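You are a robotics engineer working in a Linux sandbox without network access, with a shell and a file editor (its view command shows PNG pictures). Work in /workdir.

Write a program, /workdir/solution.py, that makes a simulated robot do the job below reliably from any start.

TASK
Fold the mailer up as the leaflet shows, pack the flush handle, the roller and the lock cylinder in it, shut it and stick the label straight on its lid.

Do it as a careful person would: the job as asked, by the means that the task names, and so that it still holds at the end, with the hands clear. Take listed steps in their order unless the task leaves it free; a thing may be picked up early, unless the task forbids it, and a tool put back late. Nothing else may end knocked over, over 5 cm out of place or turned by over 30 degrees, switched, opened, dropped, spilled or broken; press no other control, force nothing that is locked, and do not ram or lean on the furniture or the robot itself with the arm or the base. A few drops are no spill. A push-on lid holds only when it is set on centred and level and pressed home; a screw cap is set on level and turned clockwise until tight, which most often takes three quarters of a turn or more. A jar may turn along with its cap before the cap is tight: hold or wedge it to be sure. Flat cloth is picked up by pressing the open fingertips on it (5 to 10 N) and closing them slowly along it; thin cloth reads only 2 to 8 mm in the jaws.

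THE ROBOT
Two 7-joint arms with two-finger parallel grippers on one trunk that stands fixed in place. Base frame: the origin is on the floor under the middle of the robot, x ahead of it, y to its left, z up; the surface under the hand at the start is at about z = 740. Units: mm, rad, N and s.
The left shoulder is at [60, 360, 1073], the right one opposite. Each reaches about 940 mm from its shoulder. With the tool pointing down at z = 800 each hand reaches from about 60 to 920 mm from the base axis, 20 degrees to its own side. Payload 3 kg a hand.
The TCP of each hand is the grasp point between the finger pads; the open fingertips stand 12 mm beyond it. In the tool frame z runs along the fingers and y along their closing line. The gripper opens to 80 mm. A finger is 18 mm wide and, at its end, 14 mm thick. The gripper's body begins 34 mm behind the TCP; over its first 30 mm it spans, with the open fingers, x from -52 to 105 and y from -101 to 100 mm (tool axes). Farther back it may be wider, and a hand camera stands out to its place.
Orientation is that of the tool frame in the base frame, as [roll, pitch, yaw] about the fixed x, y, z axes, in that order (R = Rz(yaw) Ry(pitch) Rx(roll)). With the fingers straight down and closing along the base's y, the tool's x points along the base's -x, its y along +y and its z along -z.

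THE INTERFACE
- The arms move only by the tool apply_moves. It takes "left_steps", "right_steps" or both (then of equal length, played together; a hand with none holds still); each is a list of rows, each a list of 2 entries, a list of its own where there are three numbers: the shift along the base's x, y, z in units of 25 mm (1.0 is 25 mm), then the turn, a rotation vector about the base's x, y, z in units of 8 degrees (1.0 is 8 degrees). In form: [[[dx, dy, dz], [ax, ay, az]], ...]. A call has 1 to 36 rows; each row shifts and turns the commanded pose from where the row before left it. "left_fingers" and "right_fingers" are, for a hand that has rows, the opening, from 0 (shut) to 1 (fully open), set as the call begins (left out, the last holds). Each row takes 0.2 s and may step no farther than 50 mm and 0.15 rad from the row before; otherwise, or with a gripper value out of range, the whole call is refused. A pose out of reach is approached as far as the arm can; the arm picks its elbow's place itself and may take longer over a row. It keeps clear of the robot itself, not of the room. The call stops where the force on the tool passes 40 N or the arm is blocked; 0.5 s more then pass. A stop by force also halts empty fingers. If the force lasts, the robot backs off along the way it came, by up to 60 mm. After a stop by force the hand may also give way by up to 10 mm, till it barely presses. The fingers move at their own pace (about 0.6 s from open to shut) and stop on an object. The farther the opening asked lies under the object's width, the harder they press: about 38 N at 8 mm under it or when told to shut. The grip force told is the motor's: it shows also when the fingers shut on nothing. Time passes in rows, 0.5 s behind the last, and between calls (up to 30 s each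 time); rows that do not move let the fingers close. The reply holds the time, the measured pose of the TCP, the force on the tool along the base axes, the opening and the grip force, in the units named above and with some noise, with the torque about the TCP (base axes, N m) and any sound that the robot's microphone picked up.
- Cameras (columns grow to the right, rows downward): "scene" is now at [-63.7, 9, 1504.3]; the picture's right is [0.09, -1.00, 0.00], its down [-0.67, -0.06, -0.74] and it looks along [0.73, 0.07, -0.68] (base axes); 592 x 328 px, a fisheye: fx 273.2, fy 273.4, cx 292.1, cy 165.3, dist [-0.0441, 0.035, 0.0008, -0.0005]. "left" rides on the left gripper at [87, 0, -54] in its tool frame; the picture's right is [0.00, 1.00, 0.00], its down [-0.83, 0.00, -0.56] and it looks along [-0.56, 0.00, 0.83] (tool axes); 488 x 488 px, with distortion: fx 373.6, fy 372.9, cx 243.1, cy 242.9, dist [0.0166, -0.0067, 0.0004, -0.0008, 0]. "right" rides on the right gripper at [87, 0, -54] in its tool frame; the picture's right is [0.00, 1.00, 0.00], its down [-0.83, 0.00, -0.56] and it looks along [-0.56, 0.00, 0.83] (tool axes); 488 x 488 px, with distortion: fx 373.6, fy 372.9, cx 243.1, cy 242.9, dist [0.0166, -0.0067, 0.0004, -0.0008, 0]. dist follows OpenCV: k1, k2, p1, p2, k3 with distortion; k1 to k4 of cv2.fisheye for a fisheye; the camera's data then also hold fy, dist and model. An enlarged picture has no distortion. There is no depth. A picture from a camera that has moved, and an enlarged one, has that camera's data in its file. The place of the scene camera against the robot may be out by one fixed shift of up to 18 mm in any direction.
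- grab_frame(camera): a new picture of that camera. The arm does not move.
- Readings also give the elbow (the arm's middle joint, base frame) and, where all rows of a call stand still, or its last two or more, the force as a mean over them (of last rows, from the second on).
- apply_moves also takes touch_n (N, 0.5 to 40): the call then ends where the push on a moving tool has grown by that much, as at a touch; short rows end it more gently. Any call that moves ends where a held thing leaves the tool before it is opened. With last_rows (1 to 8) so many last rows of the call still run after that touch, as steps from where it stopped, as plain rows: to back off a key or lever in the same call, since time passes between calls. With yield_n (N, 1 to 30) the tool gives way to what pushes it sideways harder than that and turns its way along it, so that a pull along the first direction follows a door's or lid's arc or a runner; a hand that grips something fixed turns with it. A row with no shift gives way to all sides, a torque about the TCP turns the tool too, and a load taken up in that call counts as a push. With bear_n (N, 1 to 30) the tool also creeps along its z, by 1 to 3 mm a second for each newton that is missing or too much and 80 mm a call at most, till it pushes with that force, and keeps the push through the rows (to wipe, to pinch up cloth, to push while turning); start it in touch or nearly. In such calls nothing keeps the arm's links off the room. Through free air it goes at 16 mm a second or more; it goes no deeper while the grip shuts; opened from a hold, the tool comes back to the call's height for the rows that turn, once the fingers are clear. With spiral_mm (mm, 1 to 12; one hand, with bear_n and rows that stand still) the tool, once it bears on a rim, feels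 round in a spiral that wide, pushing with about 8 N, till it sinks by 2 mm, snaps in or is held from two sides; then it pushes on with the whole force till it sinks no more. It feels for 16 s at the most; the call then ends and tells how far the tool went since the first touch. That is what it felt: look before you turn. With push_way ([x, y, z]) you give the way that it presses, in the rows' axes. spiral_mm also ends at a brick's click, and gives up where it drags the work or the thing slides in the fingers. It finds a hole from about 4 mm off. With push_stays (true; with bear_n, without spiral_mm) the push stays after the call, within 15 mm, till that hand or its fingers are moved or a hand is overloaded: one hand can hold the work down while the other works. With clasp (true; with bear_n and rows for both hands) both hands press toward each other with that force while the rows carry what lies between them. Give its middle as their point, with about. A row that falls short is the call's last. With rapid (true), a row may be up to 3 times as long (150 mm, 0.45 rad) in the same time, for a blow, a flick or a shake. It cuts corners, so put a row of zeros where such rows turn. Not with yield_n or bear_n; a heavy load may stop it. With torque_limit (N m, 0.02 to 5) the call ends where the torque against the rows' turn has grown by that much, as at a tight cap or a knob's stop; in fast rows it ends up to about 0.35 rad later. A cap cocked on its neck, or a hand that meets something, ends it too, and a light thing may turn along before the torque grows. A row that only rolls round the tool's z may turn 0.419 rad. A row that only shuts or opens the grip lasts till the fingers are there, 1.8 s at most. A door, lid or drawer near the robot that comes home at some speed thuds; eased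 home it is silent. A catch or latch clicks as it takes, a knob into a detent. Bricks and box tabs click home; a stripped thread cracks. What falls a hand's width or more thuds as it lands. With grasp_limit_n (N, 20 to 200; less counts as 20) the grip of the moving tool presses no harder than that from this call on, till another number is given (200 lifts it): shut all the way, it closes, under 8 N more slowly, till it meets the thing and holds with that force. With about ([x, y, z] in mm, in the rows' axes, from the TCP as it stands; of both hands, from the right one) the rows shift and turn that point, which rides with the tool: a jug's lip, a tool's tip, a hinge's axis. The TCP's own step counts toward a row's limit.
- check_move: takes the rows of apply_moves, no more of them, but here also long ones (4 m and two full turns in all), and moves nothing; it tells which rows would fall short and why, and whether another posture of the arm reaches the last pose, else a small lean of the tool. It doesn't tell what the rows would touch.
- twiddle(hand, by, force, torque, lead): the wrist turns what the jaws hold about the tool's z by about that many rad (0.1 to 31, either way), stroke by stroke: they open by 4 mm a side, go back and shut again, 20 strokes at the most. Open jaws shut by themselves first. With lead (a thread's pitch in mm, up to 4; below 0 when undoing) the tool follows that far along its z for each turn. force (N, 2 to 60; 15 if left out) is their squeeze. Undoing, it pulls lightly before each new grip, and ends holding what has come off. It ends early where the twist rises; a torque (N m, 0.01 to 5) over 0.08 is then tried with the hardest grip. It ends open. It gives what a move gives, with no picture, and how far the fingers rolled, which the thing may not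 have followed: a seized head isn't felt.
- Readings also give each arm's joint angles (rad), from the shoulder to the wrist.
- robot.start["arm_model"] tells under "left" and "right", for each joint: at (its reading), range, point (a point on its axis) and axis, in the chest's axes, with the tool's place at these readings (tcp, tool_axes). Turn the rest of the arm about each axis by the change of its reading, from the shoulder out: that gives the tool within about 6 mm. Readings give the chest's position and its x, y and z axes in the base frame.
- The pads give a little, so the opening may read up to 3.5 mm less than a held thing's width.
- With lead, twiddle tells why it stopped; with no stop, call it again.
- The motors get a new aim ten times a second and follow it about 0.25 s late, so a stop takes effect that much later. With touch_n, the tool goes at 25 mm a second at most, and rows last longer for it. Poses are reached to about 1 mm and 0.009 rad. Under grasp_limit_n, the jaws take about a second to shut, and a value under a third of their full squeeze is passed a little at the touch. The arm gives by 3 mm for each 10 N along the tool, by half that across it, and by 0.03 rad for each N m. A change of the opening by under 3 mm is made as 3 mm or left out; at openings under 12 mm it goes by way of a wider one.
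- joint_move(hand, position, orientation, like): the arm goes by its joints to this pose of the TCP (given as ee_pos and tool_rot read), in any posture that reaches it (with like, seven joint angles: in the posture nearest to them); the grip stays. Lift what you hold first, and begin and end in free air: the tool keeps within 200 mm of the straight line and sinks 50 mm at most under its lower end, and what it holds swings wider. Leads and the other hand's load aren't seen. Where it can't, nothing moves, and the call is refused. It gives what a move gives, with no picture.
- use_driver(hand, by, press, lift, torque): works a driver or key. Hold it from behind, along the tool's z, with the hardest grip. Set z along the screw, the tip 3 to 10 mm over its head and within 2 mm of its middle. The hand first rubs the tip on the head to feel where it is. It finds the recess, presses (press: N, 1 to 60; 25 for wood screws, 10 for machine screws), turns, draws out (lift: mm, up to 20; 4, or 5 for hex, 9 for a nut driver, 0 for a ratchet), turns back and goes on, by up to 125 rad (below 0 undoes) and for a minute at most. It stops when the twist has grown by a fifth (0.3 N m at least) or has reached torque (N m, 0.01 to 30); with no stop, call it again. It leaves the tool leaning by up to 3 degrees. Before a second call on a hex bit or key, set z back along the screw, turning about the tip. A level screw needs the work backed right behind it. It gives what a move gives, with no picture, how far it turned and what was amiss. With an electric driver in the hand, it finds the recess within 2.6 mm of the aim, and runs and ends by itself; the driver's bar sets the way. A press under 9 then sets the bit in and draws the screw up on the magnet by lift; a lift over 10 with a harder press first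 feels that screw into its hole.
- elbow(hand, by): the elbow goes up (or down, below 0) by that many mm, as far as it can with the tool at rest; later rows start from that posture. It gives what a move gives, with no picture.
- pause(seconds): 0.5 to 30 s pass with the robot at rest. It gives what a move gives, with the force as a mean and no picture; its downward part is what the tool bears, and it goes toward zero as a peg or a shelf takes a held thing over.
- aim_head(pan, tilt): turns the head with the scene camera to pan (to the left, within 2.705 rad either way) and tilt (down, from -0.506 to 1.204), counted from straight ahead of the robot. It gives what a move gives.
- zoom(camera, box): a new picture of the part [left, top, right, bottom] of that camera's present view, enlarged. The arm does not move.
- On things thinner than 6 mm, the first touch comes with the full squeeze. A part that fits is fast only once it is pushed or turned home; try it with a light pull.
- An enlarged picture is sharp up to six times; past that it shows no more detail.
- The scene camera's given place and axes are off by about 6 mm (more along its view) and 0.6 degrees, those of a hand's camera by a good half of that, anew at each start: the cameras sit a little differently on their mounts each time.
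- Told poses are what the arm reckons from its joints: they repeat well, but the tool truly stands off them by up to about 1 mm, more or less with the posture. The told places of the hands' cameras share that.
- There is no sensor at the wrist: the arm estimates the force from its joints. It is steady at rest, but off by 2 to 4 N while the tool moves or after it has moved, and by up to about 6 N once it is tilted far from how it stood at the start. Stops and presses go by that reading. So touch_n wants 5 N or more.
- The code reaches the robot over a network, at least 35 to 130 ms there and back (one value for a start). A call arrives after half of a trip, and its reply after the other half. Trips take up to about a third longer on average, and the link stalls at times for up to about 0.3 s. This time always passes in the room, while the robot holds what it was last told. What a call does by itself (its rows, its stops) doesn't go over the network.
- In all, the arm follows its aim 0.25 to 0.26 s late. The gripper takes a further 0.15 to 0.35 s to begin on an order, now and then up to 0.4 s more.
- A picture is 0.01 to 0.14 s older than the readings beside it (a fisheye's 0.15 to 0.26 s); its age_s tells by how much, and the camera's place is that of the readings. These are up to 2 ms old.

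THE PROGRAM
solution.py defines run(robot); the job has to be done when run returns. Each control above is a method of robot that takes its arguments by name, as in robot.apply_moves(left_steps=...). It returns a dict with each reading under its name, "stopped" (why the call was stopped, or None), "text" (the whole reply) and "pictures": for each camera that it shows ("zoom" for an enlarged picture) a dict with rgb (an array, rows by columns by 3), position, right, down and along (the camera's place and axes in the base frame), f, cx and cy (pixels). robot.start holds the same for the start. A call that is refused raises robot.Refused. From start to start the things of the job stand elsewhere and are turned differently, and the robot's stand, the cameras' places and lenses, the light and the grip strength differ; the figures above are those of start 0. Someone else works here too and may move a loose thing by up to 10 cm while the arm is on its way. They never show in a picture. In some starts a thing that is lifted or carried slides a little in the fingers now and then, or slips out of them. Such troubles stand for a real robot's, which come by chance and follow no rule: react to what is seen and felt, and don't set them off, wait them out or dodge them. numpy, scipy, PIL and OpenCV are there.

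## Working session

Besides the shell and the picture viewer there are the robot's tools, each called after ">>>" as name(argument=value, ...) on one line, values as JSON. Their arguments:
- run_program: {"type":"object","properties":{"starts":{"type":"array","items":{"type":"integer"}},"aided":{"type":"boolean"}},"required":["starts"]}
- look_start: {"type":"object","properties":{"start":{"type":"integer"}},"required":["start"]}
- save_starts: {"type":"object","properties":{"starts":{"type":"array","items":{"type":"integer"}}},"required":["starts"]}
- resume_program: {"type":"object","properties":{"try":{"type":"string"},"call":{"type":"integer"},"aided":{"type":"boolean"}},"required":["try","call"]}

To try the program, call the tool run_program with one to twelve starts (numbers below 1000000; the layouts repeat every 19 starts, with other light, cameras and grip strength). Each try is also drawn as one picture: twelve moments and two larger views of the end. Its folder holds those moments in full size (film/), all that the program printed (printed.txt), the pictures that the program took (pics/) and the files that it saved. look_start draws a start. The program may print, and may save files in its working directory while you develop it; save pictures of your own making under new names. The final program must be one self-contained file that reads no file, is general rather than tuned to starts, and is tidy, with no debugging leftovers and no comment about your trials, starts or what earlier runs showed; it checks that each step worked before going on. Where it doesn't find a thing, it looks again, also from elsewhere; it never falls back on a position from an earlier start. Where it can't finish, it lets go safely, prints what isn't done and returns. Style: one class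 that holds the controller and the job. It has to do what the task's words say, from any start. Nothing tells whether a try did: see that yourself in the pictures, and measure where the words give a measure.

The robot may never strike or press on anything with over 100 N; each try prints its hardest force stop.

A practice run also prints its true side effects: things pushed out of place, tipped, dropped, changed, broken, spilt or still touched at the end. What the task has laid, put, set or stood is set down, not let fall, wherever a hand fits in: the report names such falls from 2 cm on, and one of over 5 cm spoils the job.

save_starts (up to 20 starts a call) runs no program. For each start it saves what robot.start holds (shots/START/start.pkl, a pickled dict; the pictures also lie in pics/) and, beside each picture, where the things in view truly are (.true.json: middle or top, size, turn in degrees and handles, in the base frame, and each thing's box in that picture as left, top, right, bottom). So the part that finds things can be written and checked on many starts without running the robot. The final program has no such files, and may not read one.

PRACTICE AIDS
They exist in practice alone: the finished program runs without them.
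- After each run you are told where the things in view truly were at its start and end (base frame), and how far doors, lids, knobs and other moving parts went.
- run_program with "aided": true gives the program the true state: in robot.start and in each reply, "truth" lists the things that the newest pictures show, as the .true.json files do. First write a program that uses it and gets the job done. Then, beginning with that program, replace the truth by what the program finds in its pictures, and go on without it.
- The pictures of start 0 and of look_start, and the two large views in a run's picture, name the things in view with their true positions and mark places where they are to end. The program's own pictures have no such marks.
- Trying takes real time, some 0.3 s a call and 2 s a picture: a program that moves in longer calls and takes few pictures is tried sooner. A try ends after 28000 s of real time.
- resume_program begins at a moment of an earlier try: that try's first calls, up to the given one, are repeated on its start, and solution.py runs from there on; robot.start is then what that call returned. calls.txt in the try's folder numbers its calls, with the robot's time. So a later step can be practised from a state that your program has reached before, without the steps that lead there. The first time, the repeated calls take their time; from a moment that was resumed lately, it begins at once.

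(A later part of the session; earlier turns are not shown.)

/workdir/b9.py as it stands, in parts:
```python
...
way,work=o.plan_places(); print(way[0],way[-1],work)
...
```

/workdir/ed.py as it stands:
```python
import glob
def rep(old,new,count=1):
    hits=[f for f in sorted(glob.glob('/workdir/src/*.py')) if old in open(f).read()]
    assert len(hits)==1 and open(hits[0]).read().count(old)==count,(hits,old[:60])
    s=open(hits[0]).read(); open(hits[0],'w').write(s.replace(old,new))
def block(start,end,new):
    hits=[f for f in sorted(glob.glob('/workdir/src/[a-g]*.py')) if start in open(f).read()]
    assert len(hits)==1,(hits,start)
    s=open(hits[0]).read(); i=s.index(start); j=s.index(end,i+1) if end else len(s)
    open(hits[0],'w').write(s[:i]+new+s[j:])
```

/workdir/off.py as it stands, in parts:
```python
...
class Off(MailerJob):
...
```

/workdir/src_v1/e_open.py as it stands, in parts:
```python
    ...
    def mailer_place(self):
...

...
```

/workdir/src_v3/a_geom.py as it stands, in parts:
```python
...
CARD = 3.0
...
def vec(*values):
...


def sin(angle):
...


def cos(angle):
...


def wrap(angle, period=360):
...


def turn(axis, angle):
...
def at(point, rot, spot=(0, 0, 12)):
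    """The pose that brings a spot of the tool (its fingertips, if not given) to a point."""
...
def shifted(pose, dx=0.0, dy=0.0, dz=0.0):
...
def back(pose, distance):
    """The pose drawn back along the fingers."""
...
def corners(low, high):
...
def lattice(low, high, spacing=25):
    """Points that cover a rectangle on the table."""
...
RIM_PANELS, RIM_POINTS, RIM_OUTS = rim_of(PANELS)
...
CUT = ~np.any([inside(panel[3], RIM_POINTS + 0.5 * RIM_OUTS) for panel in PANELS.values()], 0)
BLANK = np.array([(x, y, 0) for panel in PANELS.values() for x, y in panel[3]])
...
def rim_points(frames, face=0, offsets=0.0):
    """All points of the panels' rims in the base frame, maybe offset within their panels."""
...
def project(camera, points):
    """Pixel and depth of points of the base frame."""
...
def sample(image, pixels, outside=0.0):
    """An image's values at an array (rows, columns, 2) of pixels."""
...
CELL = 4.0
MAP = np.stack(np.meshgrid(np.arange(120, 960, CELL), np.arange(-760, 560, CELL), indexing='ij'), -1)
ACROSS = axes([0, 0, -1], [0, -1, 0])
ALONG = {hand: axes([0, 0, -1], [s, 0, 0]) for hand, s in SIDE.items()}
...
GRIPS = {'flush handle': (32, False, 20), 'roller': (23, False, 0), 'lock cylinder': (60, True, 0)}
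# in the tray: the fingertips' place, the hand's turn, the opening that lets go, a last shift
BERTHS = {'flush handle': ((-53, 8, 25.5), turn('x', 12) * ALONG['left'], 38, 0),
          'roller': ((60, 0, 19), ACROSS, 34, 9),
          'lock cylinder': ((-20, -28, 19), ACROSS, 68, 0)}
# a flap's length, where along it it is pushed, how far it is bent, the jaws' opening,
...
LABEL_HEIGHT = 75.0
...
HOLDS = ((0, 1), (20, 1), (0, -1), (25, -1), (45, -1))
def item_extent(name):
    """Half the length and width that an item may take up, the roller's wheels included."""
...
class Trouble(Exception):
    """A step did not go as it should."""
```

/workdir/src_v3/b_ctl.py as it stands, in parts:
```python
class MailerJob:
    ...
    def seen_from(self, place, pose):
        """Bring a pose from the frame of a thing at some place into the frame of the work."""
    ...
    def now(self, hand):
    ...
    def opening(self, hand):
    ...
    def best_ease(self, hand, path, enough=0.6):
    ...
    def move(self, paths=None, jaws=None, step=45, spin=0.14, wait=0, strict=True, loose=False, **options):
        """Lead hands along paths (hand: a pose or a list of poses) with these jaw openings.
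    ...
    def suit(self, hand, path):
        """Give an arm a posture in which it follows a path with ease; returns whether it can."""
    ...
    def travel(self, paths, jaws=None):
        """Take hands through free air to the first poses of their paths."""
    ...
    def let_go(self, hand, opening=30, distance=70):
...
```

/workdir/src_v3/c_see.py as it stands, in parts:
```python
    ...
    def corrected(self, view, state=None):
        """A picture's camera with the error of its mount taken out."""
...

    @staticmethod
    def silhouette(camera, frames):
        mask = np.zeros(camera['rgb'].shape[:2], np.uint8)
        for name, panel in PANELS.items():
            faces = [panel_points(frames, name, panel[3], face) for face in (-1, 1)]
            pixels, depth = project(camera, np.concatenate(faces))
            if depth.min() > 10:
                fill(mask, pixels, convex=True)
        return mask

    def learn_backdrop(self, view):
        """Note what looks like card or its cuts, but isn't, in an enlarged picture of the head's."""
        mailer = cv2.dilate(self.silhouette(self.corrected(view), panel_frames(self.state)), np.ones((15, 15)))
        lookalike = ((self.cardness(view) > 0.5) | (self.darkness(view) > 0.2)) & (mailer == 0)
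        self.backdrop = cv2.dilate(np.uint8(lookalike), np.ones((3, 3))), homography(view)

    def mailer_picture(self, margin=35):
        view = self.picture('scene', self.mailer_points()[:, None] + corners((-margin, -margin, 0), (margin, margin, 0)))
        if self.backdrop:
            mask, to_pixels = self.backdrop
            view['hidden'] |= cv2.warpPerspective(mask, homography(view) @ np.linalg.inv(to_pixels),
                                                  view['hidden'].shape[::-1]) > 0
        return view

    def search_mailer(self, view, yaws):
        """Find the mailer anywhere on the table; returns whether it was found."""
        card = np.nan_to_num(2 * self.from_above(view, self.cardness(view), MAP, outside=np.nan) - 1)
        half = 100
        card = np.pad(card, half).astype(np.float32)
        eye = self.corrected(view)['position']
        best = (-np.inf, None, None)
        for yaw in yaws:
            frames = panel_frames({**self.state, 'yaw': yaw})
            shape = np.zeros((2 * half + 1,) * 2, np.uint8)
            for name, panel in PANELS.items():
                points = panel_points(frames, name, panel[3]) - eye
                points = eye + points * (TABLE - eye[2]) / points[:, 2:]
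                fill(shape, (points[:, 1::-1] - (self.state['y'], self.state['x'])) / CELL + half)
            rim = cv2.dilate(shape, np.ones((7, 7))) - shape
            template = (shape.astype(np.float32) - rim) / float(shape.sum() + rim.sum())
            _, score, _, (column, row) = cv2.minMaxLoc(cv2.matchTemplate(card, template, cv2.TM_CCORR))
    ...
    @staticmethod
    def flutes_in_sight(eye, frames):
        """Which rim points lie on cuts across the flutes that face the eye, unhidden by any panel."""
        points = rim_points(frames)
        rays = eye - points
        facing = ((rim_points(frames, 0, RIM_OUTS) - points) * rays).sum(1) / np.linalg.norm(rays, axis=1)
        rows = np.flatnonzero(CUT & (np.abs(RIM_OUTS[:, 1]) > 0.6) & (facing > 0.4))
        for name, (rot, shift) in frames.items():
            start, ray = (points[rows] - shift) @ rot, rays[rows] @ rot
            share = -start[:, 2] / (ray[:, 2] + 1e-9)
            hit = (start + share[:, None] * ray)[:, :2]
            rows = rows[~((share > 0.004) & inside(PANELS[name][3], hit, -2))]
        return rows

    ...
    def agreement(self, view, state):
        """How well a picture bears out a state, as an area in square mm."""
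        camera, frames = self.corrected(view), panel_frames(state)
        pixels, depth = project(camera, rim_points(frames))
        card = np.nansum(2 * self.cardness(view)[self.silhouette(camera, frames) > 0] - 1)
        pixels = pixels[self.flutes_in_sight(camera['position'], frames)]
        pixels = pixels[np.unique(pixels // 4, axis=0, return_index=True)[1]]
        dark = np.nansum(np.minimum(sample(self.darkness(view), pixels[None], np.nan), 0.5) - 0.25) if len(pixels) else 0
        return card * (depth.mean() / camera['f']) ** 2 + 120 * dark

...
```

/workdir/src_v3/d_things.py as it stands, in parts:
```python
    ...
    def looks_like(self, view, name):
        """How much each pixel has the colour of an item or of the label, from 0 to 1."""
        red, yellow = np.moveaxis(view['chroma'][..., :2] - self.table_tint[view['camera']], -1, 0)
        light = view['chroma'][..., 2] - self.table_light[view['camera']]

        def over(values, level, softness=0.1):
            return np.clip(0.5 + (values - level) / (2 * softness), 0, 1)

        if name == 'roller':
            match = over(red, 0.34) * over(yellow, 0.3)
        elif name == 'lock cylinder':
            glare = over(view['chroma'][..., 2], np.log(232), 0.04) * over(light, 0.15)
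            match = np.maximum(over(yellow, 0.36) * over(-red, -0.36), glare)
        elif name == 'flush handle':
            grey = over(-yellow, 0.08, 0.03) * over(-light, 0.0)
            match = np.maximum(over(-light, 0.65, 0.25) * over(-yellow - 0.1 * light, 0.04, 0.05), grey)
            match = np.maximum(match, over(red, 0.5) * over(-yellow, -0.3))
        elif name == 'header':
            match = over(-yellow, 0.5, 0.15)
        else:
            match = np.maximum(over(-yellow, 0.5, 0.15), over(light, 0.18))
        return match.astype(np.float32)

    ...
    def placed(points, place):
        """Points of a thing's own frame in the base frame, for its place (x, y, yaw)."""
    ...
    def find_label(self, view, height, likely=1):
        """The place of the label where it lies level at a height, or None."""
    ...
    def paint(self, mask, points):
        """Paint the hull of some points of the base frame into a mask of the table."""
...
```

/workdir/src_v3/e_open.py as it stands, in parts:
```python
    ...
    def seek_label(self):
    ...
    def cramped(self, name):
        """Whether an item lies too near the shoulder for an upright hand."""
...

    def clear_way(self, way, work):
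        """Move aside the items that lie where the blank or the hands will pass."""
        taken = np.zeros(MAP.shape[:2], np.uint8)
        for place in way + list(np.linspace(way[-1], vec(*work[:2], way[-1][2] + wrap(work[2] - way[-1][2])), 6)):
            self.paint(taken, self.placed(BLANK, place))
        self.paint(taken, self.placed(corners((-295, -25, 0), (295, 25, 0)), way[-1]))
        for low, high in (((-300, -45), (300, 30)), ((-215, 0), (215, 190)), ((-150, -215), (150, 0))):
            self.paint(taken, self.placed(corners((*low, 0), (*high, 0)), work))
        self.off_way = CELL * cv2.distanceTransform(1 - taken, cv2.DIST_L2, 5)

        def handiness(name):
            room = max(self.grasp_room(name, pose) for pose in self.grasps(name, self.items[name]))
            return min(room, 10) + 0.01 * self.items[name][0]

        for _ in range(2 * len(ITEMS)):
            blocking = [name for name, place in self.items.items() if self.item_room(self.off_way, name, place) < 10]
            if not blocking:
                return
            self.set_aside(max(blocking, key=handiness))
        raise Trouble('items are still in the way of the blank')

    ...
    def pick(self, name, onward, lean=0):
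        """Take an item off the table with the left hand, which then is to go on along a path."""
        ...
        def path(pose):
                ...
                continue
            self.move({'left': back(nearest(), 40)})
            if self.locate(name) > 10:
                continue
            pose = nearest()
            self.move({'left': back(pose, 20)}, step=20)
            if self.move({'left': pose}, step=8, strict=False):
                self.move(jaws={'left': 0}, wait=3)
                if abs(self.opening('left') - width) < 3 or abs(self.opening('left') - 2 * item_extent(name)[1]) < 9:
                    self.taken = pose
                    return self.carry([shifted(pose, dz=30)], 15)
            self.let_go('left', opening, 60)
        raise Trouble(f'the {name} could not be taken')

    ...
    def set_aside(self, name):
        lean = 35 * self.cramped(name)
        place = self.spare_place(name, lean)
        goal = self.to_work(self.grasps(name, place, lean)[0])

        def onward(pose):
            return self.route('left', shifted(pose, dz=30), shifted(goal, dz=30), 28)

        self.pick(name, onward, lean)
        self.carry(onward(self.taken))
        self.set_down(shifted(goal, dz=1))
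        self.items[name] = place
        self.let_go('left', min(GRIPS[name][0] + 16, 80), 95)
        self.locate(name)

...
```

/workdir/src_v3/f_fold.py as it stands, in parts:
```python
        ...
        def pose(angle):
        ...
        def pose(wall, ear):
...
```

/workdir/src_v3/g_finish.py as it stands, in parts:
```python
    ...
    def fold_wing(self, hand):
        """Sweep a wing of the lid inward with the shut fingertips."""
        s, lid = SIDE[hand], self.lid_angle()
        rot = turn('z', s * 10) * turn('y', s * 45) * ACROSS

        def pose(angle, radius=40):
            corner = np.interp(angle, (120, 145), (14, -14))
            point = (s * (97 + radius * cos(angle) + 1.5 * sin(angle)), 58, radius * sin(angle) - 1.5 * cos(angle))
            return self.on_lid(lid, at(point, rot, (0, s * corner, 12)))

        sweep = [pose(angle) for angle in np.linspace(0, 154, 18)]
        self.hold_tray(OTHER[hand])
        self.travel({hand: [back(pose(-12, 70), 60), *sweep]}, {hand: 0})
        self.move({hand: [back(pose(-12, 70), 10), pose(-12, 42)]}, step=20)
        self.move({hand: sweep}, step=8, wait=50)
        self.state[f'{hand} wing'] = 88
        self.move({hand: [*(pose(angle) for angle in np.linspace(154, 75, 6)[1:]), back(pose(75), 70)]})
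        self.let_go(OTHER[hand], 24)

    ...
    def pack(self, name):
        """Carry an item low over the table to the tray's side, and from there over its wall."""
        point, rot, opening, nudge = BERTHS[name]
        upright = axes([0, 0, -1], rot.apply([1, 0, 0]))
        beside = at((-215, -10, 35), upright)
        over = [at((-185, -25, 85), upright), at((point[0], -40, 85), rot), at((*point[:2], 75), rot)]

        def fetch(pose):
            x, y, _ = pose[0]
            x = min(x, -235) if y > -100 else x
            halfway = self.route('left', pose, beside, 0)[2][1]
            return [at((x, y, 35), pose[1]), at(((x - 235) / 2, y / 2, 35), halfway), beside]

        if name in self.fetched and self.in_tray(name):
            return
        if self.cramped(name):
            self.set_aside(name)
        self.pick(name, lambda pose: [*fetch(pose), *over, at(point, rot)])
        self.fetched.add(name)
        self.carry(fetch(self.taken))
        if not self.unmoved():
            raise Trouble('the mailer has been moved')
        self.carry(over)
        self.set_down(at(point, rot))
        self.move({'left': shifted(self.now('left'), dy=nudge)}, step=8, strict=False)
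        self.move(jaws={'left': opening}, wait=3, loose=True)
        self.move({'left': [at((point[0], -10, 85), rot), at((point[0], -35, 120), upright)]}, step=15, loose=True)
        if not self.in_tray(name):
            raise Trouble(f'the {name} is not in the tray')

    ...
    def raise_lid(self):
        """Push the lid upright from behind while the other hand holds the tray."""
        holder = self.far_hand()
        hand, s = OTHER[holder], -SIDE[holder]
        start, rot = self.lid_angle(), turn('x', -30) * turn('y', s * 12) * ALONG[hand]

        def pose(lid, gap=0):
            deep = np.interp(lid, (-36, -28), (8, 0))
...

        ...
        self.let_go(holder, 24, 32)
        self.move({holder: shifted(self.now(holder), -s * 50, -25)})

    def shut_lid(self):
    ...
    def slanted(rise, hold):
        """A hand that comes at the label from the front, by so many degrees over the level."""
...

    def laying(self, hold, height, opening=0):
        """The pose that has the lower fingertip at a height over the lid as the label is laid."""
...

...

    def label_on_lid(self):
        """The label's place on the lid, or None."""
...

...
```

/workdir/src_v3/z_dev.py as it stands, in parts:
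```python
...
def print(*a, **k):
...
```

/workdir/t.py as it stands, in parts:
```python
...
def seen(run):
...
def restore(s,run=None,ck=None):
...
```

View /workdir/runs/091_start26/film.png

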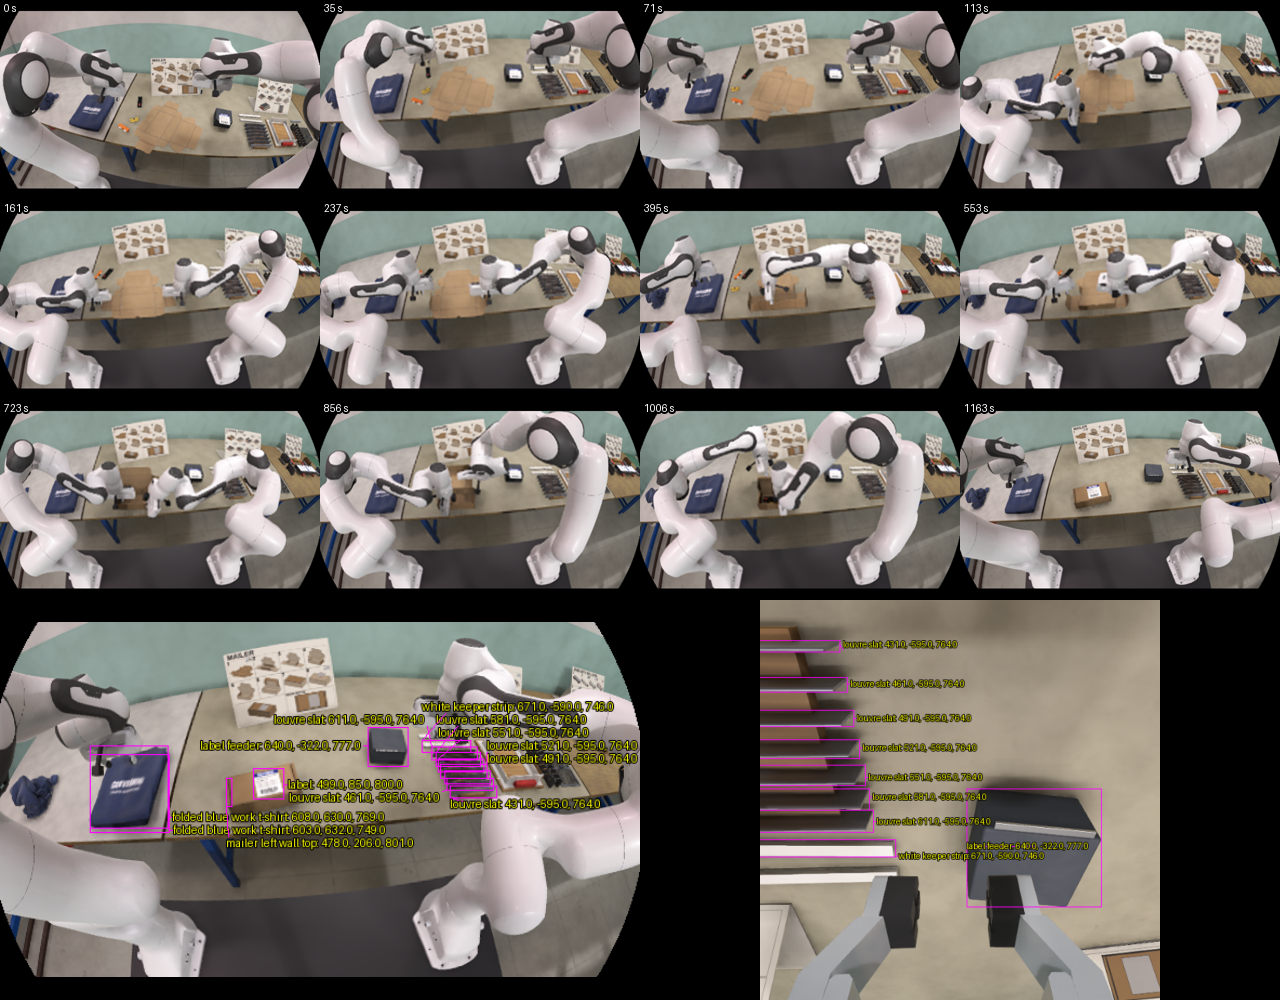

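```bash
cd /workdir && cat > /tmp/e1.py <<'E'
import sys; sys.path.insert(0,'/workdir')
from ed import *
# 1
rep("""        self.move({holder: shifted(self.now(holder), -s * 50, -25)})
""","""        self.move({holder: [shifted(self.now(holder), dx, -40) for dx in (0, -s * 50)]})
""")
# 2
rep("""        self.travel({hand: [back(pose(-12, 70), 60), *sweep]}, {hand: 0})
        self.move({hand: [back(pose(-12, 70), 10), pose(-12, 42)]}, step=20)
""","""        self.travel({hand: [shifted(pose(-12, 62), dz=50), *sweep]}, {hand: 0})
        self.move({hand: [back(pose(-12, 62), 8), pose(-12, 42)]}, step=20)
""")
# 3
rep("""                if abs(self.opening('left') - width) < 3 or abs(self.opening('left') - 2 * item_extent(name)[1]) < 9:
""","""                if width - 3 < self.opening('left') < width + 3 + 16 * (name == 'roller'):
""")
rep("""# in the tray: the fingertips' place, the hand's turn, the opening that lets go, a last shift
BERTHS = {'flush handle': ((-53, 8, 25.5), turn('x', 12) * ALONG['left'], 38, 0),
          'roller': ((60, 0, 19), ACROSS, 34, 9),
          'lock cylinder': ((-20, -28, 19), ACROSS, 68, 0)}""","""# in the tray: the fingertips' place, the hand's turn, how far the jaws part, a last shift
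BERTHS = {'flush handle': ((-53, 8, 25.5), turn('x', 12) * ALONG['left'], 6.4, 0),
          'roller': ((60, 0, 19), ACROSS, 11, 9),
          'lock cylinder': ((-20, -28, 19), ACROSS, 8, 0)}""")
rep("point, rot, opening, nudge = BERTHS[name]","point, rot, slack, nudge = BERTHS[name]")
rep("self.move(jaws={'left': opening}, wait=3, loose=True)","self.move(jaws={'left': self.opening('left') + slack}, wait=3, loose=True)")
rep("self.let_go('left', min(GRIPS[name][0] + 16, 80), 95)","self.let_go('left', min(self.opening('left') + 16, 80), 95)")
# 4
rep("match = over(red, 0.34) * over(yellow, 0.3)","match = over(red, 0.33) * over(yellow, 0.13)")
# 5
rep("""        taken = np.zeros(MAP.shape[:2], np.uint8)
        for place in way + list(np.linspace(way[-1], vec(*work[:2], way[-1][2] + wrap(work[2] - way[-1][2])), 6)):
            self.paint(taken, self.placed(BLANK, place))
        self.paint(taken, self.placed(corners((-295, -25, 0), (295, 25, 0)), way[-1]))
        for low, high in (((-300, -45), (300, 30)), ((-215, 0), (215, 190)), ((-150, -215), (150, 0))):
            self.paint(taken, self.placed(corners((*low, 0), (*high, 0)), work))
        self.off_way = CELL * cv2.distanceTransform(1 - taken, cv2.DIST_L2, 5)

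""","""        carry = np.linspace(way[-1], vec(*work[:2], way[-1][2] + wrap(work[2] - way[-1][2])), 6)
        lanes = ((-300, -45), (300, 30)), ((-215, 0), (215, 190)), ((-150, -215), (150, 0))
        self.keep_free(*((BLANK, place) for place in (*way, *carry)), (lattice((-295, -25), (295, 25)), way[-1]),
                       *((lattice(*lane), work) for lane in lanes))

""")
rep("""    def clear_way(self, way, work):
""","""    def keep_free(self, *areas):
        \"\"\"Map how far each spot is from some areas, each the hull of points at a place.\"\"\"
        taken = np.zeros(MAP.shape[:2], np.uint8)
        for points, place in areas:
            self.paint(taken, self.placed(points, place))
        self.off_way = CELL * cv2.distanceTransform(1 - taken, cv2.DIST_L2, 5)

    def clear_way(self, way, work):
""")
rep("""        if self.cramped(name):
            self.set_aside(name)
        self.pick(name, lambda""","""        if self.cramped(name):
            self.keep_free((lattice((-215, -100), (215, 200)), self.mailer_place()))
            self.set_aside(name)
        self.pick(name, lambda""")
# 8
rep("""        rows = np.flatnonzero(CUT & (np.abs(RIM_OUTS[:, 1]) > 0.6) & (facing > 0.4))
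""","""        rows = np.flatnonzero(CUT & (np.abs(RIM_OUTS[:, 1]) > 0.6) & (facing > 0.4))
""")
E
python3 /tmp/e1.py; grep -n "def cramped" -A3 src/e_open.py; cat b8.py b9.py | head -60; sh lg.sh 091 28 16 | head -50
```

```text
198:    def cramped(self, name):
199-        """Whether an item lies too near the shoulder for an upright hand."""
200-        return all(np.linalg.norm(self.from_shoulder('left', pose)) < 325 for pose in self.grasps(name, self.items[name]))
201-
from t import *
import collections
res=collections.defaultdict(list); L={}
sp,fo=Off.search_patch,Off.fit_outline
def a(s,*k): r=sp(s,*k); L['s']=r[0]; L['c']=0; return r
def b(s,*k): r=fo(s,*k); L['c']=r[1]; return r
Off.search_patch,Off.fit_outline=a,b
for k in sorted(glob.glob(f'runs/{sys.argv[1]}_start*')):
    r=k[5:]; ck=sorted(glob.glob(k+'/ck_*.pkl'))[-1].split('ck_')[1][:-4]; cnt=collections.Counter()
    for S in seen(r):
        w=S['where']; cam=S['view']['camera']
        if not(('locate' in w and cam=='left') or 'table_picture' in w) or S['label'] is None: continue
        o,v=restore(S,r,ck)
        for name in ITEMS:
            t=S['truth'].get(name)
            if not t: continue
            c=vec(*t['centre'])
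            if c[2]>749.5 or cam=='left' and np.linalg.norm(c[:2]-S['reading']['left_ee_pos'][:2])>40: continue
            key=(name,cam); cnt[key]+=1
            if cnt[key]>(3 if cam=='left' else 1): continue
            o.items.setdefault(name,vec(*c[:2],0)); d=np.linalg.norm(MAP-c[:2],axis=-1)
            o.find_item(v,name,d<130); e=[L['s'],L['c']]
            q=o.find_item(v,name,(d>70)&o.open_ground().astype(bool)); q is not None and print(S['file'],name,np.round(e,2),round(L['s'],2),round(L['c'],2),q,{n[:2]:np.round(x['centre'][:2]) for n,x in S['truth'].items() if n in ITEMS or n=='mailer'}); res[key].append(e+[L['s'],L['c']])
for k,v in sorted(res.items()): v=np.array(v); print(k,len(v),'true min',np.sort(v[:,:2],0)[:3].T.ravel(),'false max',np.sort(v[:,2:],0)[-3:].T.ravel())
from t import *
import pickle
K=int(sys.argv[1]); st=pickle.load(open(f'shots/{K}/start.pkl','rb')); o=new(st); o.arms=st['arm_model']
d=pickle.load(open(sys.argv[2],'rb')); o.__dict__.update(d); o.hold=None
way,work=o.plan_places(); print(way[0],way[-1],work)
for p in way[::3]: print(p,'room %.0f'%o.least(o.room,o.placed(BLANK_POINTS,p)))
for corner in itertools.product((-1,1),repeat=2):
    print(corner,[[round(o.hand_room(o.to_base(o.cage_pose(p,corner,r)))) for p in way[:7:2]] for r in (0,90,180,270)])
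for x in (398,418,438,458,478):
  print(x,[[round(min(o.least(o.room,o.placed(BLANK_POINTS,(x,y,yaw))),o.least(o.head_room,o.placed(SQUEEZE_LANES,(x,y,yaw))))) for y in (-90,-60,-30,0,30)] for yaw in (-120,-110,-100,-90)])
16 packing the flush handle @424 t=925 cpu=24
  [444] in_tray flush handle True (array([-33.6,   7.5,  11. ]), 0, 0)
  [446] look 0.85 moved[-0.8 -0.1  0.6] err[ 0.7  0.4 -0.6]  Rtop=79(+10) Rinner=100(-10)
17 packing the roller @446 t=962 cpu=25
  [446] aside roller [289.  162.   31.4] [288. 160.  30.] 35
  [459] locate roller [283.9 163.3  35.9] changed 5 err [-2.1  4.3] -0
  [469] locate roller [278.4 161.9  44.7] changed 9 err [-3.6  3.9] -0
  [481] locate roller [271.7 159.9  50.7] changed 6 err [-3.3  2.9] -0
  [491] locate roller [265.7 158.3  56. ] changed 5 err [-4.3  3.3] 0
  [501] locate roller [259.9 155.4  61.8] changed 6 err [-4.1  2.4] -0
  [508] raised at pick < set_aside < pack
Trouble in packing the roller: the roller could not be taken
  [512] look 0.83 moved[-0.7 -0.4  0.6] err[ 0.7  0.4 -0.6]  Rtop=79(+10) Rinner=100(-10)
  [512] aside roller [259.3 154.9  62.1] [268. 145.   0.] 35
  [515] locate roller [255.1 150.6  65.8] changed 6 err [-5.9 -3.4] -0
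  [527] locate roller [254.1 151.1  62.7] changed 4 err [-5.9 -3.9] -0
  [529] locate roller [253.9 151.4  62.7] changed 0 err [-6.1 -3.6] -0
  [551] locate roller [250.4 152.9  56.1] changed 3 err [-6.6 -3.1] 0
  [559] suit left 0.69 True [215. 100. 839.] pick < set_aside
  [571] locate roller [250.  159.7  48.5] changed 6 err [-4.   3.7] -0
  [578] raised at pick < set_aside < pack
Trouble in packing the roller: the roller could not be taken
  [582] look 0.84 moved[-0.7 -0.4  0.6] err[ 0.6  0.5 -0.6]  Rtop=79(+10) Rinner=100(-10)
  [582] aside roller [250.1 160.   49.6] [288. 160.  30.] 35
  [585] locate roller [245.3 157.6  56.5] changed 7 err [-3.7  2.6] -0
  [595] suit left 0.68 True [279. 212. 839.] pick < set_aside
  [597] locate roller [239.8 155.1  61.6] changed 5 err [-3.2  3.1] -0
  [607] suit left 0.54 True [208.  98. 839.] pick < set_aside
  [609] locate roller [229.4 144.3  65. ] changed 13 err [-5.6 -3.7] -0
  [617] suit left 0.52 True [203.  86. 839.] pick < set_aside
  [629] suit left 0.52 True [199.  88. 839.] pick < set_aside
  [631] locate roller [231.1 154.2  59.1] changed 10 err [-0.9  5.2] 0
  [633] locate roller [226.2 146.8  59.2] changed 9 err [-5.8 -2.2] 0
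  [639] suit left 0.48 True [193.  92. 839.] pick < set_aside
  [641] locate roller [232.1 157.5  55. ] changed 12 err [1.1 7.5] -0
  [652] locate roller [290.6 171.5  30.7] changed 12 err [ 6.6 -0.5] 1
  [655] suit left 0.07 True [291. 172. 857.] pick < pack
  [657] locate roller [292.6 172.8  30.6] changed 2 err [8.6 0.8] 1
  [659] locate roller [291.3 172.6  30.8] changed 1 err [7.3 0.6] 1
  [664] ease left 0.18 [ 2.   1.1 -1.2  2.5  1.5  1.  -0.5] carry < pack
  [666] ease left 0.14 [ 2.   1.2 -1.2  2.   1.3  1.1  0.1] carry < pack
  [667] ease left 0.06 [ 2.   1.2 -1.1  1.9  1.4  1.1  0.1] set_down < pack
  [668] ease left 0.04 [ 2.   1.2 -1.1  1.9  1.3  1.1  0.1] pack
  [670] ease left 0.31 [ 2.2  1.1 -1.3  2.1  1.2  1.2  0.2] pack
  [675] in_tray roller True (array([55.3,  4.8, 11. ]), 0, 88)
  [677] look 0.84 moved[-0.6 -0.5  0.6] err[ 0.8 -0.5 -0.6]  Rtop=79(+10) Rinner=100(-10)
18 packing the lock cylinder @677 t=1320 cpu=44
  [697] in_tray lock cylinder True (array([-19.1, -31.4,  10. ]), 8, 0)
  [699] look 0.85 moved[-0.8  0.5  0.6] err[ 0.6 -0.2 -0.6]  Rtop=79(+10) Rinner=100(-10)
19 raising the lid @699 t=1356 cpu=45
```

```bash
cd /workdir && cat > /tmp/e2.py <<'E'
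import sys; sys.path.insert(0,'/workdir')
from ed import *
rep("""    def flutes_in_sight(eye, frames):
        \"\"\"Which rim points lie on cuts across the flutes that face the eye, unhidden by any panel.\"\"\"
        points = rim_points(frames)
        rays = eye - points
        facing = ((rim_points(frames, 0, RIM_OUTS) - points) * rays).sum(1) / np.linalg.norm(rays, axis=1)
        rows = np.flatnonzero(CUT & (np.abs(RIM_OUTS[:, 1]) > 0.6) & (facing > 0.4))
""","""    def flutes_in_sight(eye, frames, slant=0.0):
        \"\"\"Which rim points lie on cuts across the flutes that face the eye, unhidden by any panel.

        Panels that are seen edge on, to within the sine slant, don't count.
        \"\"\"
        points = rim_points(frames)
        rays = eye - points
        facing, broadside = ((way * rays).sum(1) / np.linalg.norm(rays, axis=1) for way in (
            rim_points(frames, 0, RIM_OUTS) - points, rim_points(frames, 2 / CARD) - points))
        rows = np.flatnonzero(CUT & (np.abs(RIM_OUTS[:, 1]) > 0.6) & (facing > 0.4) & (np.abs(broadside) >= slant))
""")
rep("pixels = pixels[self.flutes_in_sight(camera['position'], frames)]","pixels = pixels[self.flutes_in_sight(camera['position'], frames, 0.06)]")
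block("    def laying(self, hold, height, opening=0):","    def label_on_lid(self):",'''    @staticmethod
    def on_lower_pad(point, rot, opening, depth):
        """The pose that brings the lower finger's pad, so far along the tool, to a point."""
        return at(point, rot, (0, -np.sign(rot.apply([0, 1, 0])[2]) * opening / 2, depth))

    def laying(self, rise, hold):
        """The hand's way down as it lays the label, whose far edge stays where it meets the lid."""
        return [self.on_lower_pad((15, y, 60.5 + height), self.slanted(rise, hold), opening, 12)
                for y, height, opening in ((15, 110, 0), (15, 78, 0), (-2, 62, 0), (-18, 45, 0), (-26, 30, 0),
                                           (-30, 18, 0), (-30, 18, 16), (-44, 18, 16), (-69, 18, 16))]

    def peel_label(self):
        """Lift the end of the label that sticks out of the feeder with one finger, pinch it, and peel it up."""
        def on_end(rise, hold, share, opening):
            point = (0, -22.5 - 22.5 * cos(share * rise), LABEL_HEIGHT + 22.5 * sin(share * rise))
            return self.seen_from(self.label, self.on_lower_pad(point, self.slanted(rise, hold), opening, 0.5))

        def path(rise, hold):
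            under, grip = on_end(rise, hold, -10 / rise, 56), on_end(rise, hold, 1, 0)
            peel = [shifted(grip, *(self.heading.inv() * turn('z', self.label[2])).apply([0, dy, dz]))
                    for dy, dz in ((1, 12), (6, 30), (18, 55), (32, 90))]
            return [back(under, 45), under, grip, *peel]

        self.seek_label()
        later = {hold: self.best_ease('right', self.laying(64, hold)) for hold in HOLDS}
        ways = sorted(itertools.product((48, 58, 68), HOLDS),
                      key=lambda way: way[0] / 100 - min(self.best_ease('right', path(*way)), later[way[1]]))
        for rise, hold in ways[:5]:
            if self.suit('right', path(rise, hold)):
                break
        else:
            raise Trouble('the label is out of reach')
        ready, under, grip, *peel = path(rise, hold)
        self.travel({'right': [ready, under, grip, *peel]}, {'right': 56})
        self.move({'right': under}, step=10)
        self.move({'right': [on_end(rise, hold, share, 56) for share in (0, 0.25, 0.5)]}, step=3)
        for share, opening in ((0.75, 44), (0.8, 30), (0.85, 14)):
            self.move({'right': on_end(rise, hold, share, opening)}, {'right': opening}, step=4, wait=2, loose=True)
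        self.hold = hold
        self.move({'right': on_end(rise, hold, 1.05, 0)}, {'right': 0}, wait=4, strict=False, loose=True)
        self.move({'right': peel}, {'right': 0}, step=6)

    def lay_label(self):
        """Set the label's far edge on the lid, and roll the rest down after it."""
        way = max((self.laying(rise, self.hold) for rise in (52, 58, 64)),
                  key=lambda way: self.best_ease('right', way, 0.5))
        self.travel({'right': way})
        self.move({'right': way[1]}, step=10, wait=5)
        self.hold = None
        self.move({'right': way[2:6]}, step=4, wait=2, loose=True)
        self.move({'right': way[6]}, {'right': 16}, wait=3, loose=True)
        self.move({'right': way[7:]}, step=4, loose=True)
        self.move({'right': shifted(self.now('right'), dz=50)})

''')
E
python3 /tmp/e2.py; cat > b10.py <<'E'
from t import *
L={}
sp,fo=Off.search_patch,Off.fit_outline
def a(s,*k): r=sp(s,*k); L['s']=r[0]; L['c']=0; return r
def b(s,*k): r=fo(s,*k); L['c']=r[1]; return r
Off.search_patch,Off.fit_outline=a,b
for run in sys.argv[1:]:
  for k in sorted(glob.glob(f'runs/{run}_start*')):
    r=k[5:]
    for S in seen(r):
        w=S['where']
        if not('seek_label' in w or 'table_picture' in w or 'view_from' in w and 'seek' in w): continue
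        o,v=restore(S); p=o.find_label(v,75); t=S['truth'].get('label')
        hd=None
        if p is not None:
            strip = np.array([(u, 38, 75) for u in np.linspace(-30, 30, 13)])
            hd=sample(o.looks_like(v,'header'), project(o.corrected(v), o.placed(strip, p))[0][None]).mean().round(2)
        print(S['file'],p,'%.2f %.2f'%(L['s'],L['c']),hd,t and (t['centre'],t['yaw']))
E
python3 b10.py 091 | awk '{k=$1; sub(/\/pics.*/,"",k); if(k!=p)c=0; p=k; c++; if(c<=3||$0!~/None None/) print}' | cut -c1-150 | head -90
```

```text
runs/091_start19/pics/022_zoom.png [ 360.39 -404.25  263.57] 0.53 0.58 0.17 ([359.0, -407.0, 815.0], -96.0)
runs/091_start19/pics/024_zoom.png [ 360.44 -404.4   263.55] 0.52 0.57 0.17 ([359.0, -407.0, 815.0], -96.0)
runs/091_start19/pics/026_zoom.png [ 360.4  -404.35  263.5 ] 0.53 0.57 0.17 ([359.0, -407.0, 815.0], -96.0)
runs/091_start19/pics/027_zoom.png [ 360.4  -404.38  263.68] 0.52 0.57 0.17 ([359.0, -407.0, 815.0], -96.0)
runs/091_start19/pics/028_zoom.png [ 360.35 -404.26  263.55] 0.53 0.58 0.17 ([359.0, -407.0, 815.0], -96.0)
runs/091_start19/pics/143_zoom.png [ 360.41 -404.45  263.62] 0.53 0.57 0.17 ([359.0, -407.0, 815.0], -96.0)
runs/091_start19/pics/145_zoom.png [ 360.35 -404.38  263.6 ] 0.53 0.57 0.17 ([359.0, -407.0, 815.0], -96.0)
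runs/091_start19/pics/146_zoom.png [ 360.41 -404.42  263.69] 0.53 0.57 0.17 ([359.0, -407.0, 815.0], -96.0)
runs/091_start19/pics/147_zoom.png [ 360.43 -404.42  263.67] 0.52 0.57 0.17 ([359.0, -407.0, 815.0], -96.0)
runs/091_start19/pics/224_zoom.png [ 360.41 -404.41  263.62] 0.69 0.71 0.17 ([359.0, -407.0, 815.0], -96.0)
runs/091_start19/pics/226_zoom.png [ 360.17 -404.45  263.41] 0.69 0.71 0.18 ([359.0, -407.0, 815.0], -96.0)
runs/091_start19/pics/227_zoom.png [ 360.25 -404.4   263.55] 0.68 0.71 0.17 ([359.0, -407.0, 815.0], -96.0)
runs/091_start19/pics/228_zoom.png [ 360.27 -404.37  263.54] 0.68 0.71 0.17 ([359.0, -407.0, 815.0], -96.0)
runs/091_start20/pics/022_zoom.png [ 479.32 -367.65  277.26] 0.74 0.68 0.17 ([480.0, -371.0, 815.0], -82.0)
runs/091_start20/pics/024_zoom.png [ 479.42 -367.64  277.23] 0.74 0.68 0.18 ([480.0, -371.0, 815.0], -82.0)
runs/091_start20/pics/026_zoom.png [ 479.33 -367.71  277.18] 0.74 0.68 0.18 ([480.0, -371.0, 815.0], -82.0)
runs/091_start20/pics/027_zoom.png [ 479.4  -367.78  277.13] 0.74 0.68 0.18 ([480.0, -371.0, 815.0], -82.0)
runs/091_start20/pics/028_zoom.png [ 479.36 -367.73  277.19] 0.74 0.68 0.18 ([480.0, -371.0, 815.0], -82.0)
runs/091_start20/pics/431_zoom.png [ 478.61 -368.43  278.16] 0.61 0.45 0.18 ([480.0, -371.0, 815.0], -82.0)
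runs/091_start21/pics/022_zoom.png [ 641.39 -453.01  271.38] 0.78 0.79 0.18 ([644.0, -455.0, 815.0], -88.0)
runs/091_start21/pics/024_zoom.png [ 641.42 -452.98  271.62] 0.78 0.79 0.18 ([644.0, -455.0, 815.0], -88.0)
runs/091_start21/pics/026_zoom.png [ 641.4  -453.    271.41] 0.78 0.79 0.18 ([644.0, -455.0, 815.0], -88.0)
runs/091_start21/pics/027_zoom.png [ 641.43 -453.02  271.57] 0.78 0.79 0.18 ([644.0, -455.0, 815.0], -88.0)
runs/091_start21/pics/028_zoom.png [ 641.48 -452.95  271.38] 0.78 0.79 0.18 ([644.0, -455.0, 815.0], -88.0)
runs/091_start22/pics/022_zoom.png [ 354.93 -404.39  273.94] 0.59 0.57 0.17 ([354.0, -407.0, 815.0], -86.0)
runs/091_start22/pics/024_zoom.png [ 355.05 -404.32  273.75] 0.60 0.58 0.18 ([354.0, -407.0, 815.0], -86.0)
runs/091_start22/pics/026_zoom.png [ 354.92 -404.26  273.96] 0.59 0.58 0.17 ([354.0, -407.0, 815.0], -86.0)
runs/091_start22/pics/027_zoom.png [ 354.99 -404.43  273.75] 0.59 0.58 0.18 ([354.0, -407.0, 815.0], -86.0)
runs/091_start22/pics/028_zoom.png [ 354.97 -404.3   273.81] 0.59 0.58 0.17 ([354.0, -407.0, 815.0], -86.0)
runs/091_start23/pics/022_zoom.png [ 497.83 -427.1   300.35] 0.78 0.76 0.19 ([499.0, -429.0, 815.0], -59.0)
runs/091_start23/pics/024_zoom.png [ 497.81 -427.24  300.23] 0.78 0.76 0.19 ([499.0, -429.0, 815.0], -59.0)
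runs/091_start23/pics/026_zoom.png [ 497.83 -427.25  300.33] 0.78 0.76 0.19 ([499.0, -429.0, 815.0], -59.0)
runs/091_start23/pics/027_zoom.png [ 497.72 -427.13  300.09] 0.77 0.76 0.19 ([499.0, -429.0, 815.0], -59.0)
runs/091_start23/pics/028_zoom.png [ 497.82 -427.25  300.22] 0.77 0.76 0.18 ([499.0, -429.0, 815.0], -59.0)
runs/091_start24/pics/022_zoom.png [ 474.19 -419.3   299.75] 0.76 0.75 0.18 ([473.0, -422.0, 815.0], -61.0)
runs/091_start24/pics/024_zoom.png [ 474.18 -419.36  299.88] 0.76 0.75 0.18 ([473.0, -422.0, 815.0], -61.0)
runs/091_start24/pics/026_zoom.png [ 474.41 -419.22  300.16] 0.76 0.76 0.18 ([473.0, -422.0, 815.0], -61.0)
runs/091_start24/pics/027_zoom.png [ 474.32 -419.13  300.09] 0.76 0.76 0.18 ([473.0, -422.0, 815.0], -61.0)
runs/091_start24/pics/028_zoom.png [ 474.3  -419.24  300.03] 0.76 0.76 0.18 ([473.0, -422.0, 815.0], -61.0)
runs/091_start24/pics/454_zoom.png [ 474.07 -419.32  299.71] 0.79 0.77 0.18 ([473.0, -422.0, 815.0], -61.0)
runs/091_start24/pics/461_zoom.png [ 474.12 -419.4   299.72] 0.79 0.77 0.18 ([473.0, -422.0, 815.0], -61.0)
runs/091_start26/pics/022_zoom.png [ 602.55 -315.23  262.5 ] 0.83 0.80 0.17 ([602.0, -318.0, 815.0], -97.0)
runs/091_start26/pics/024_zoom.png [ 602.66 -315.26  262.53] 0.83 0.80 0.17 ([602.0, -318.0, 815.0], -97.0)
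runs/091_start26/pics/026_zoom.png [ 602.53 -315.29  262.5 ] 0.83 0.80 0.17 ([602.0, -318.0, 815.0], -97.0)
runs/091_start26/pics/027_zoom.png [ 602.55 -315.23  262.44] 0.83 0.80 0.17 ([602.0, -318.0, 815.0], -97.0)
runs/091_start26/pics/028_zoom.png [ 602.54 -315.26  262.6 ] 0.83 0.80 0.17 ([602.0, -318.0, 815.0], -97.0)
runs/091_start26/pics/473_zoom.png [ 602.54 -315.17  262.55] 0.83 0.80 0.17 ([602.0, -318.0, 815.0], -97.0)
runs/091_start26/pics/480_zoom.png [ 602.56 -315.4   262.46] 0.83 0.80 0.17 ([602.0, -318.0, 815.0], -97.0)
runs/091_start26/pics/600_zoom.png [ 602.55 -315.23  262.49] 0.83 0.81 0.17 ([602.0, -318.0, 815.0], -97.0)
runs/091_start28/pics/022_zoom.png [ 399.78 -529.13  242.69] 0.82 0.79 0.2 ([399.0, -534.0, 815.0], -117.0)
runs/091_start28/pics/024_zoom.png [ 399.76 -529.18  242.75] 0.82 0.79 0.2 ([399.0, -534.0, 815.0], -117.0)
runs/091_start28/pics/026_zoom.png [ 399.79 -529.11  242.83] 0.82 0.79 0.2 ([399.0, -534.0, 815.0], -117.0)
runs/091_start28/pics/027_zoom.png [ 399.76 -529.18  242.82] 0.82 0.79 0.2 ([399.0, -534.0, 815.0], -117.0)
runs/091_start28/pics/028_zoom.png [ 399.71 -529.17  242.75] 0.82 0.79 0.2 ([399.0, -534.0, 815.0], -117.0)
runs/091_start29/pics/022_zoom.png [ 657.22 -438.87  264.33] 0.79 0.76 0.16 ([656.0, -441.0, 815.0], -95.0)
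runs/091_start29/pics/024_zoom.png [ 657.09 -438.86  264.33] 0.79 0.77 0.16 ([656.0, -441.0, 815.0], -95.0)
runs/091_start29/pics/026_zoom.png [ 657.15 -438.83  264.36] 0.79 0.76 0.16 ([656.0, -441.0, 815.0], -95.0)
runs/091_start29/pics/027_zoom.png [ 657.17 -438.82  264.29] 0.79 0.76 0.16 ([656.0, -441.0, 815.0], -95.0)
runs/091_start29/pics/028_zoom.png [ 657.11 -438.89  264.28] 0.79 0.77 0.17 ([656.0, -441.0, 815.0], -95.0)
runs/091_start29/pics/054_zoom.png [ 657.23 -438.94  264.28] 0.79 0.77 0.17 ([656.0, -441.0, 815.0], -95.0)
runs/091_start29/pics/060_zoom.png [ 657.11 -438.79  264.34] 0.79 0.77 0.16 ([656.0, -441.0, 815.0], -95.0)
runs/091_start29/pics/066_zoom.png [ 657.19 -438.94  264.33] 0.79 0.77 0.17 ([656.0, -441.0, 815.0], -95.0)
runs/091_start29/pics/072_zoom.png [ 657.09 -438.83  264.28] 0.79 0.77 0.17 ([656.0, -441.0, 815.0], -95.0)
runs/091_start29/pics/078_zoom.png [ 657.24 -439.    264.38] 0.80 0.77 0.17 ([656.0, -441.0, 815.0], -95.0)
runs/091_start29/pics/084_zoom.png [ 657.23 -438.92  264.26] 0.79 0.76 0.17 ([656.0, -441.0, 815.0], -95.0)
runs/091_start29/pics/087_zoom.png [ 657.12 -438.75  264.24] 0.79 0.76 0.16 ([656.0, -441.0, 815.0], -95.0)
runs/091_start29/pics/089_zoom.png [ 657.19 -438.98  264.35] 0.79 0.77 0.17 ([656.0, -441.0, 815.0], -95.0)
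runs/091_start29/pics/090_zoom.png [ 657.19 -438.94  264.47] 0.79 0.76 0.16 ([656.0, -441.0, 815.0], -95.0)
runs/091_start29/pics/091_zoom.png [ 657.14 -438.77  264.34] 0.79 0.76 0.16 ([656.0, -441.0, 815.0], -95.0)
runs/091_start29/pics/097_zoom.png [ 657.2  -438.85  264.32] 0.79 0.76 0.16 ([656.0, -441.0, 815.0], -95.0)
runs/091_start29/pics/103_zoom.png [ 657.08 -438.99  264.35] 0.79 0.77 0.17 ([656.0, -441.0, 815.0], -95.0)
runs/091_start29/pics/108_zoom.png [ 657.14 -438.86  264.34] 0.79 0.77 0.17 ([656.0, -441.0, 815.0], -95.0)
runs/091_start29/pics/114_zoom.png [ 657.23 -438.96  264.34] 0.79 0.77 0.17 ([656.0, -441.0, 815.0], -95.0)
runs/091_start29/pics/120_zoom.png [ 657.28 -438.87  264.35] 0.79 0.77 0.16 ([656.0, -441.0, 815.0], -95.0)
runs/091_start29/pics/126_zoom.png [ 657.2  -438.94  264.35] 0.79 0.76 0.17 ([656.0, -441.0, 815.0], -95.0)
runs/091_start29/pics/129_zoom.png [ 657.19 -438.94  264.47] 0.79 0.76 0.16 ([656.0, -441.0, 815.0], -95.0)
runs/091_start29/pics/131_zoom.png [ 657.14 -438.83  264.36] 0.79 0.76 0.16 ([656.0, -441.0, 815.0], -95.0)
runs/091_start29/pics/132_zoom.png [ 657.15 -438.88  264.29] 0.79 0.76 0.16 ([656.0, -441.0, 815.0], -95.0)
runs/091_start29/pics/133_zoom.png [ 657.12 -438.77  264.23] 0.79 0.76 0.17 ([656.0, -441.0, 815.0], -95.0)
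runs/091_start29/pics/138_zoom.png [ 657.27 -438.76  264.27] 0.79 0.77 0.16 ([656.0, -441.0, 815.0], -95.0)
runs/091_start29/pics/144_zoom.png [ 657.2  -438.88  264.34] 0.79 0.77 0.17 ([656.0, -441.0, 815.0], -95.0)
runs/091_start29/pics/150_zoom.png [ 657.16 -438.83  264.3 ] 0.79 0.77 0.17 ([656.0, -441.0, 815.0], -95.0)
runs/091_start29/pics/156_zoom.png [ 657.22 -438.83  264.4 ] 0.79 0.77 0.16 ([656.0, -441.0, 815.0], -95.0)
runs/091_start29/pics/161_zoom.png [ 657.25 -438.94  264.32] 0.79 0.76 0.17 ([656.0, -441.0, 815.0], -95.0)
runs/091_start29/pics/167_zoom.png [ 657.19 -439.04  264.27] 0.79 0.76 0.17 ([656.0, -441.0, 815.0], -95.0)
runs/091_start29/pics/170_zoom.png [ 657.13 -438.89  264.26] 0.79 0.76 0.17 ([656.0, -441.0, 815.0], -95.0)
runs/091_start29/pics/172_zoom.png [ 657.13 -438.82  264.34] 0.79 0.77 0.16 ([656.0, -441.0, 815.0], -95.0)
runs/091_start29/pics/173_zoom.png [ 657.16 -438.83  264.18] 0.80 0.77 0.17 ([656.0, -441.0, 815.0], -95.0)
runs/091_start29/pics/174_zoom.png [ 657.15 -438.83  264.34] 0.79 0.77 0.16 ([656.0, -441.0, 815.0], -95.0)
runs/091_start29/pics/179_zoom.png [ 657.23 -438.76  264.22] 0.79 0.76 0.17 ([656.0, -441.0, 815.0], -95.0)
```

```bash
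cd /workdir && python3 b5.py 091 2>&1 | cut -c1-200 | head -50
```

```text
('flush handle', 'left', np.False_) 46 none 3 rms [2.8  1.28 0.33] max [12.99  3.25  1.11]
('flush handle', 'scene', np.False_) 12 none 0 rms [1.2  1.68 0.63] max [2.34 3.31 1.2 ]
('lock cylinder', 'left', np.False_) 48 none 0 rms [1.37 2.27 0.55] max [2.86 3.93 1.93]
('lock cylinder', 'scene', np.False_) 12 none 0 rms [2.18 1.76 1.04] max [5.14 3.94 2.36]
('roller', 'left', np.False_) 53 none 0 rms [2.66 4.19 0.32] max [4.86 6.09 0.73]
('roller', 'scene', np.False_) 12 none 0 rms [3.36 4.52 0.58] max [6.55 9.28 1.28]
('runs/091_start19/pics/026_zoom.png', 'roller', array([-1.8 ,  6.44, -0.8 ]))
('runs/091_start19/pics/574_left.png', 'flush handle', array([-12.99,   1.7 ,   0.04]))
('runs/091_start20/pics/429_left.png', 'flush handle', None)
('runs/091_start20/pics/480_left.png', 'roller', array([-1.79,  6.09, -0.54]))
('runs/091_start23/pics/026_zoom.png', 'roller', array([-6.55,  2.93, -0.22]))
('runs/091_start24/pics/452_left.png', 'flush handle', None)
('runs/091_start26/pics/026_zoom.png', 'roller', array([-3.64,  6.03, -0.15]))
('runs/091_start26/pics/471_left.png', 'flush handle', None)
('runs/091_start34/pics/026_zoom.png', 'roller', array([-3.58,  9.28, -1.28]))
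('flush handle', 'left', np.False_) [ 2.  2.  3.  2.  2.  3. -2. -2. -1. -1. -0.  0.  0.  1.  0. -0. -0. -0.  1.  1.  1. -0. -0.  0. -0.  1.  1. -0. -0.  1.  2.  2.  1.  2. -0.  0. -1. -0. -0.  2.  2.
('lock cylinder', 'left', np.False_) [ 2.  3.  3.  3.  3.  1.  2.  2.  2.  3.  2.  3.  3.  2.  3. -0. -0.  1.  1.  1.  2.  2.  3.  1.  1.  1.  1.  1.  3.  3.  3.  4.  3.  2.  2.  2. -0. -1. -1. -1. -1
('roller', 'left', np.False_) [5. 5. 5. 6. 5. 6. 6. 4. 4. 4. 4. 3. 5. 3. 3. 4. 4. 4. 2. 3. 3. 3. 3. 4. 4. 4. 4. 4. 5. 5. 4. 5. 6. 4. 4. 4. 4. 4. 5. 5. 5. 4. 5. 2. 2. 3. 3. 2. 5. 5. 4. 4. 4.]
```

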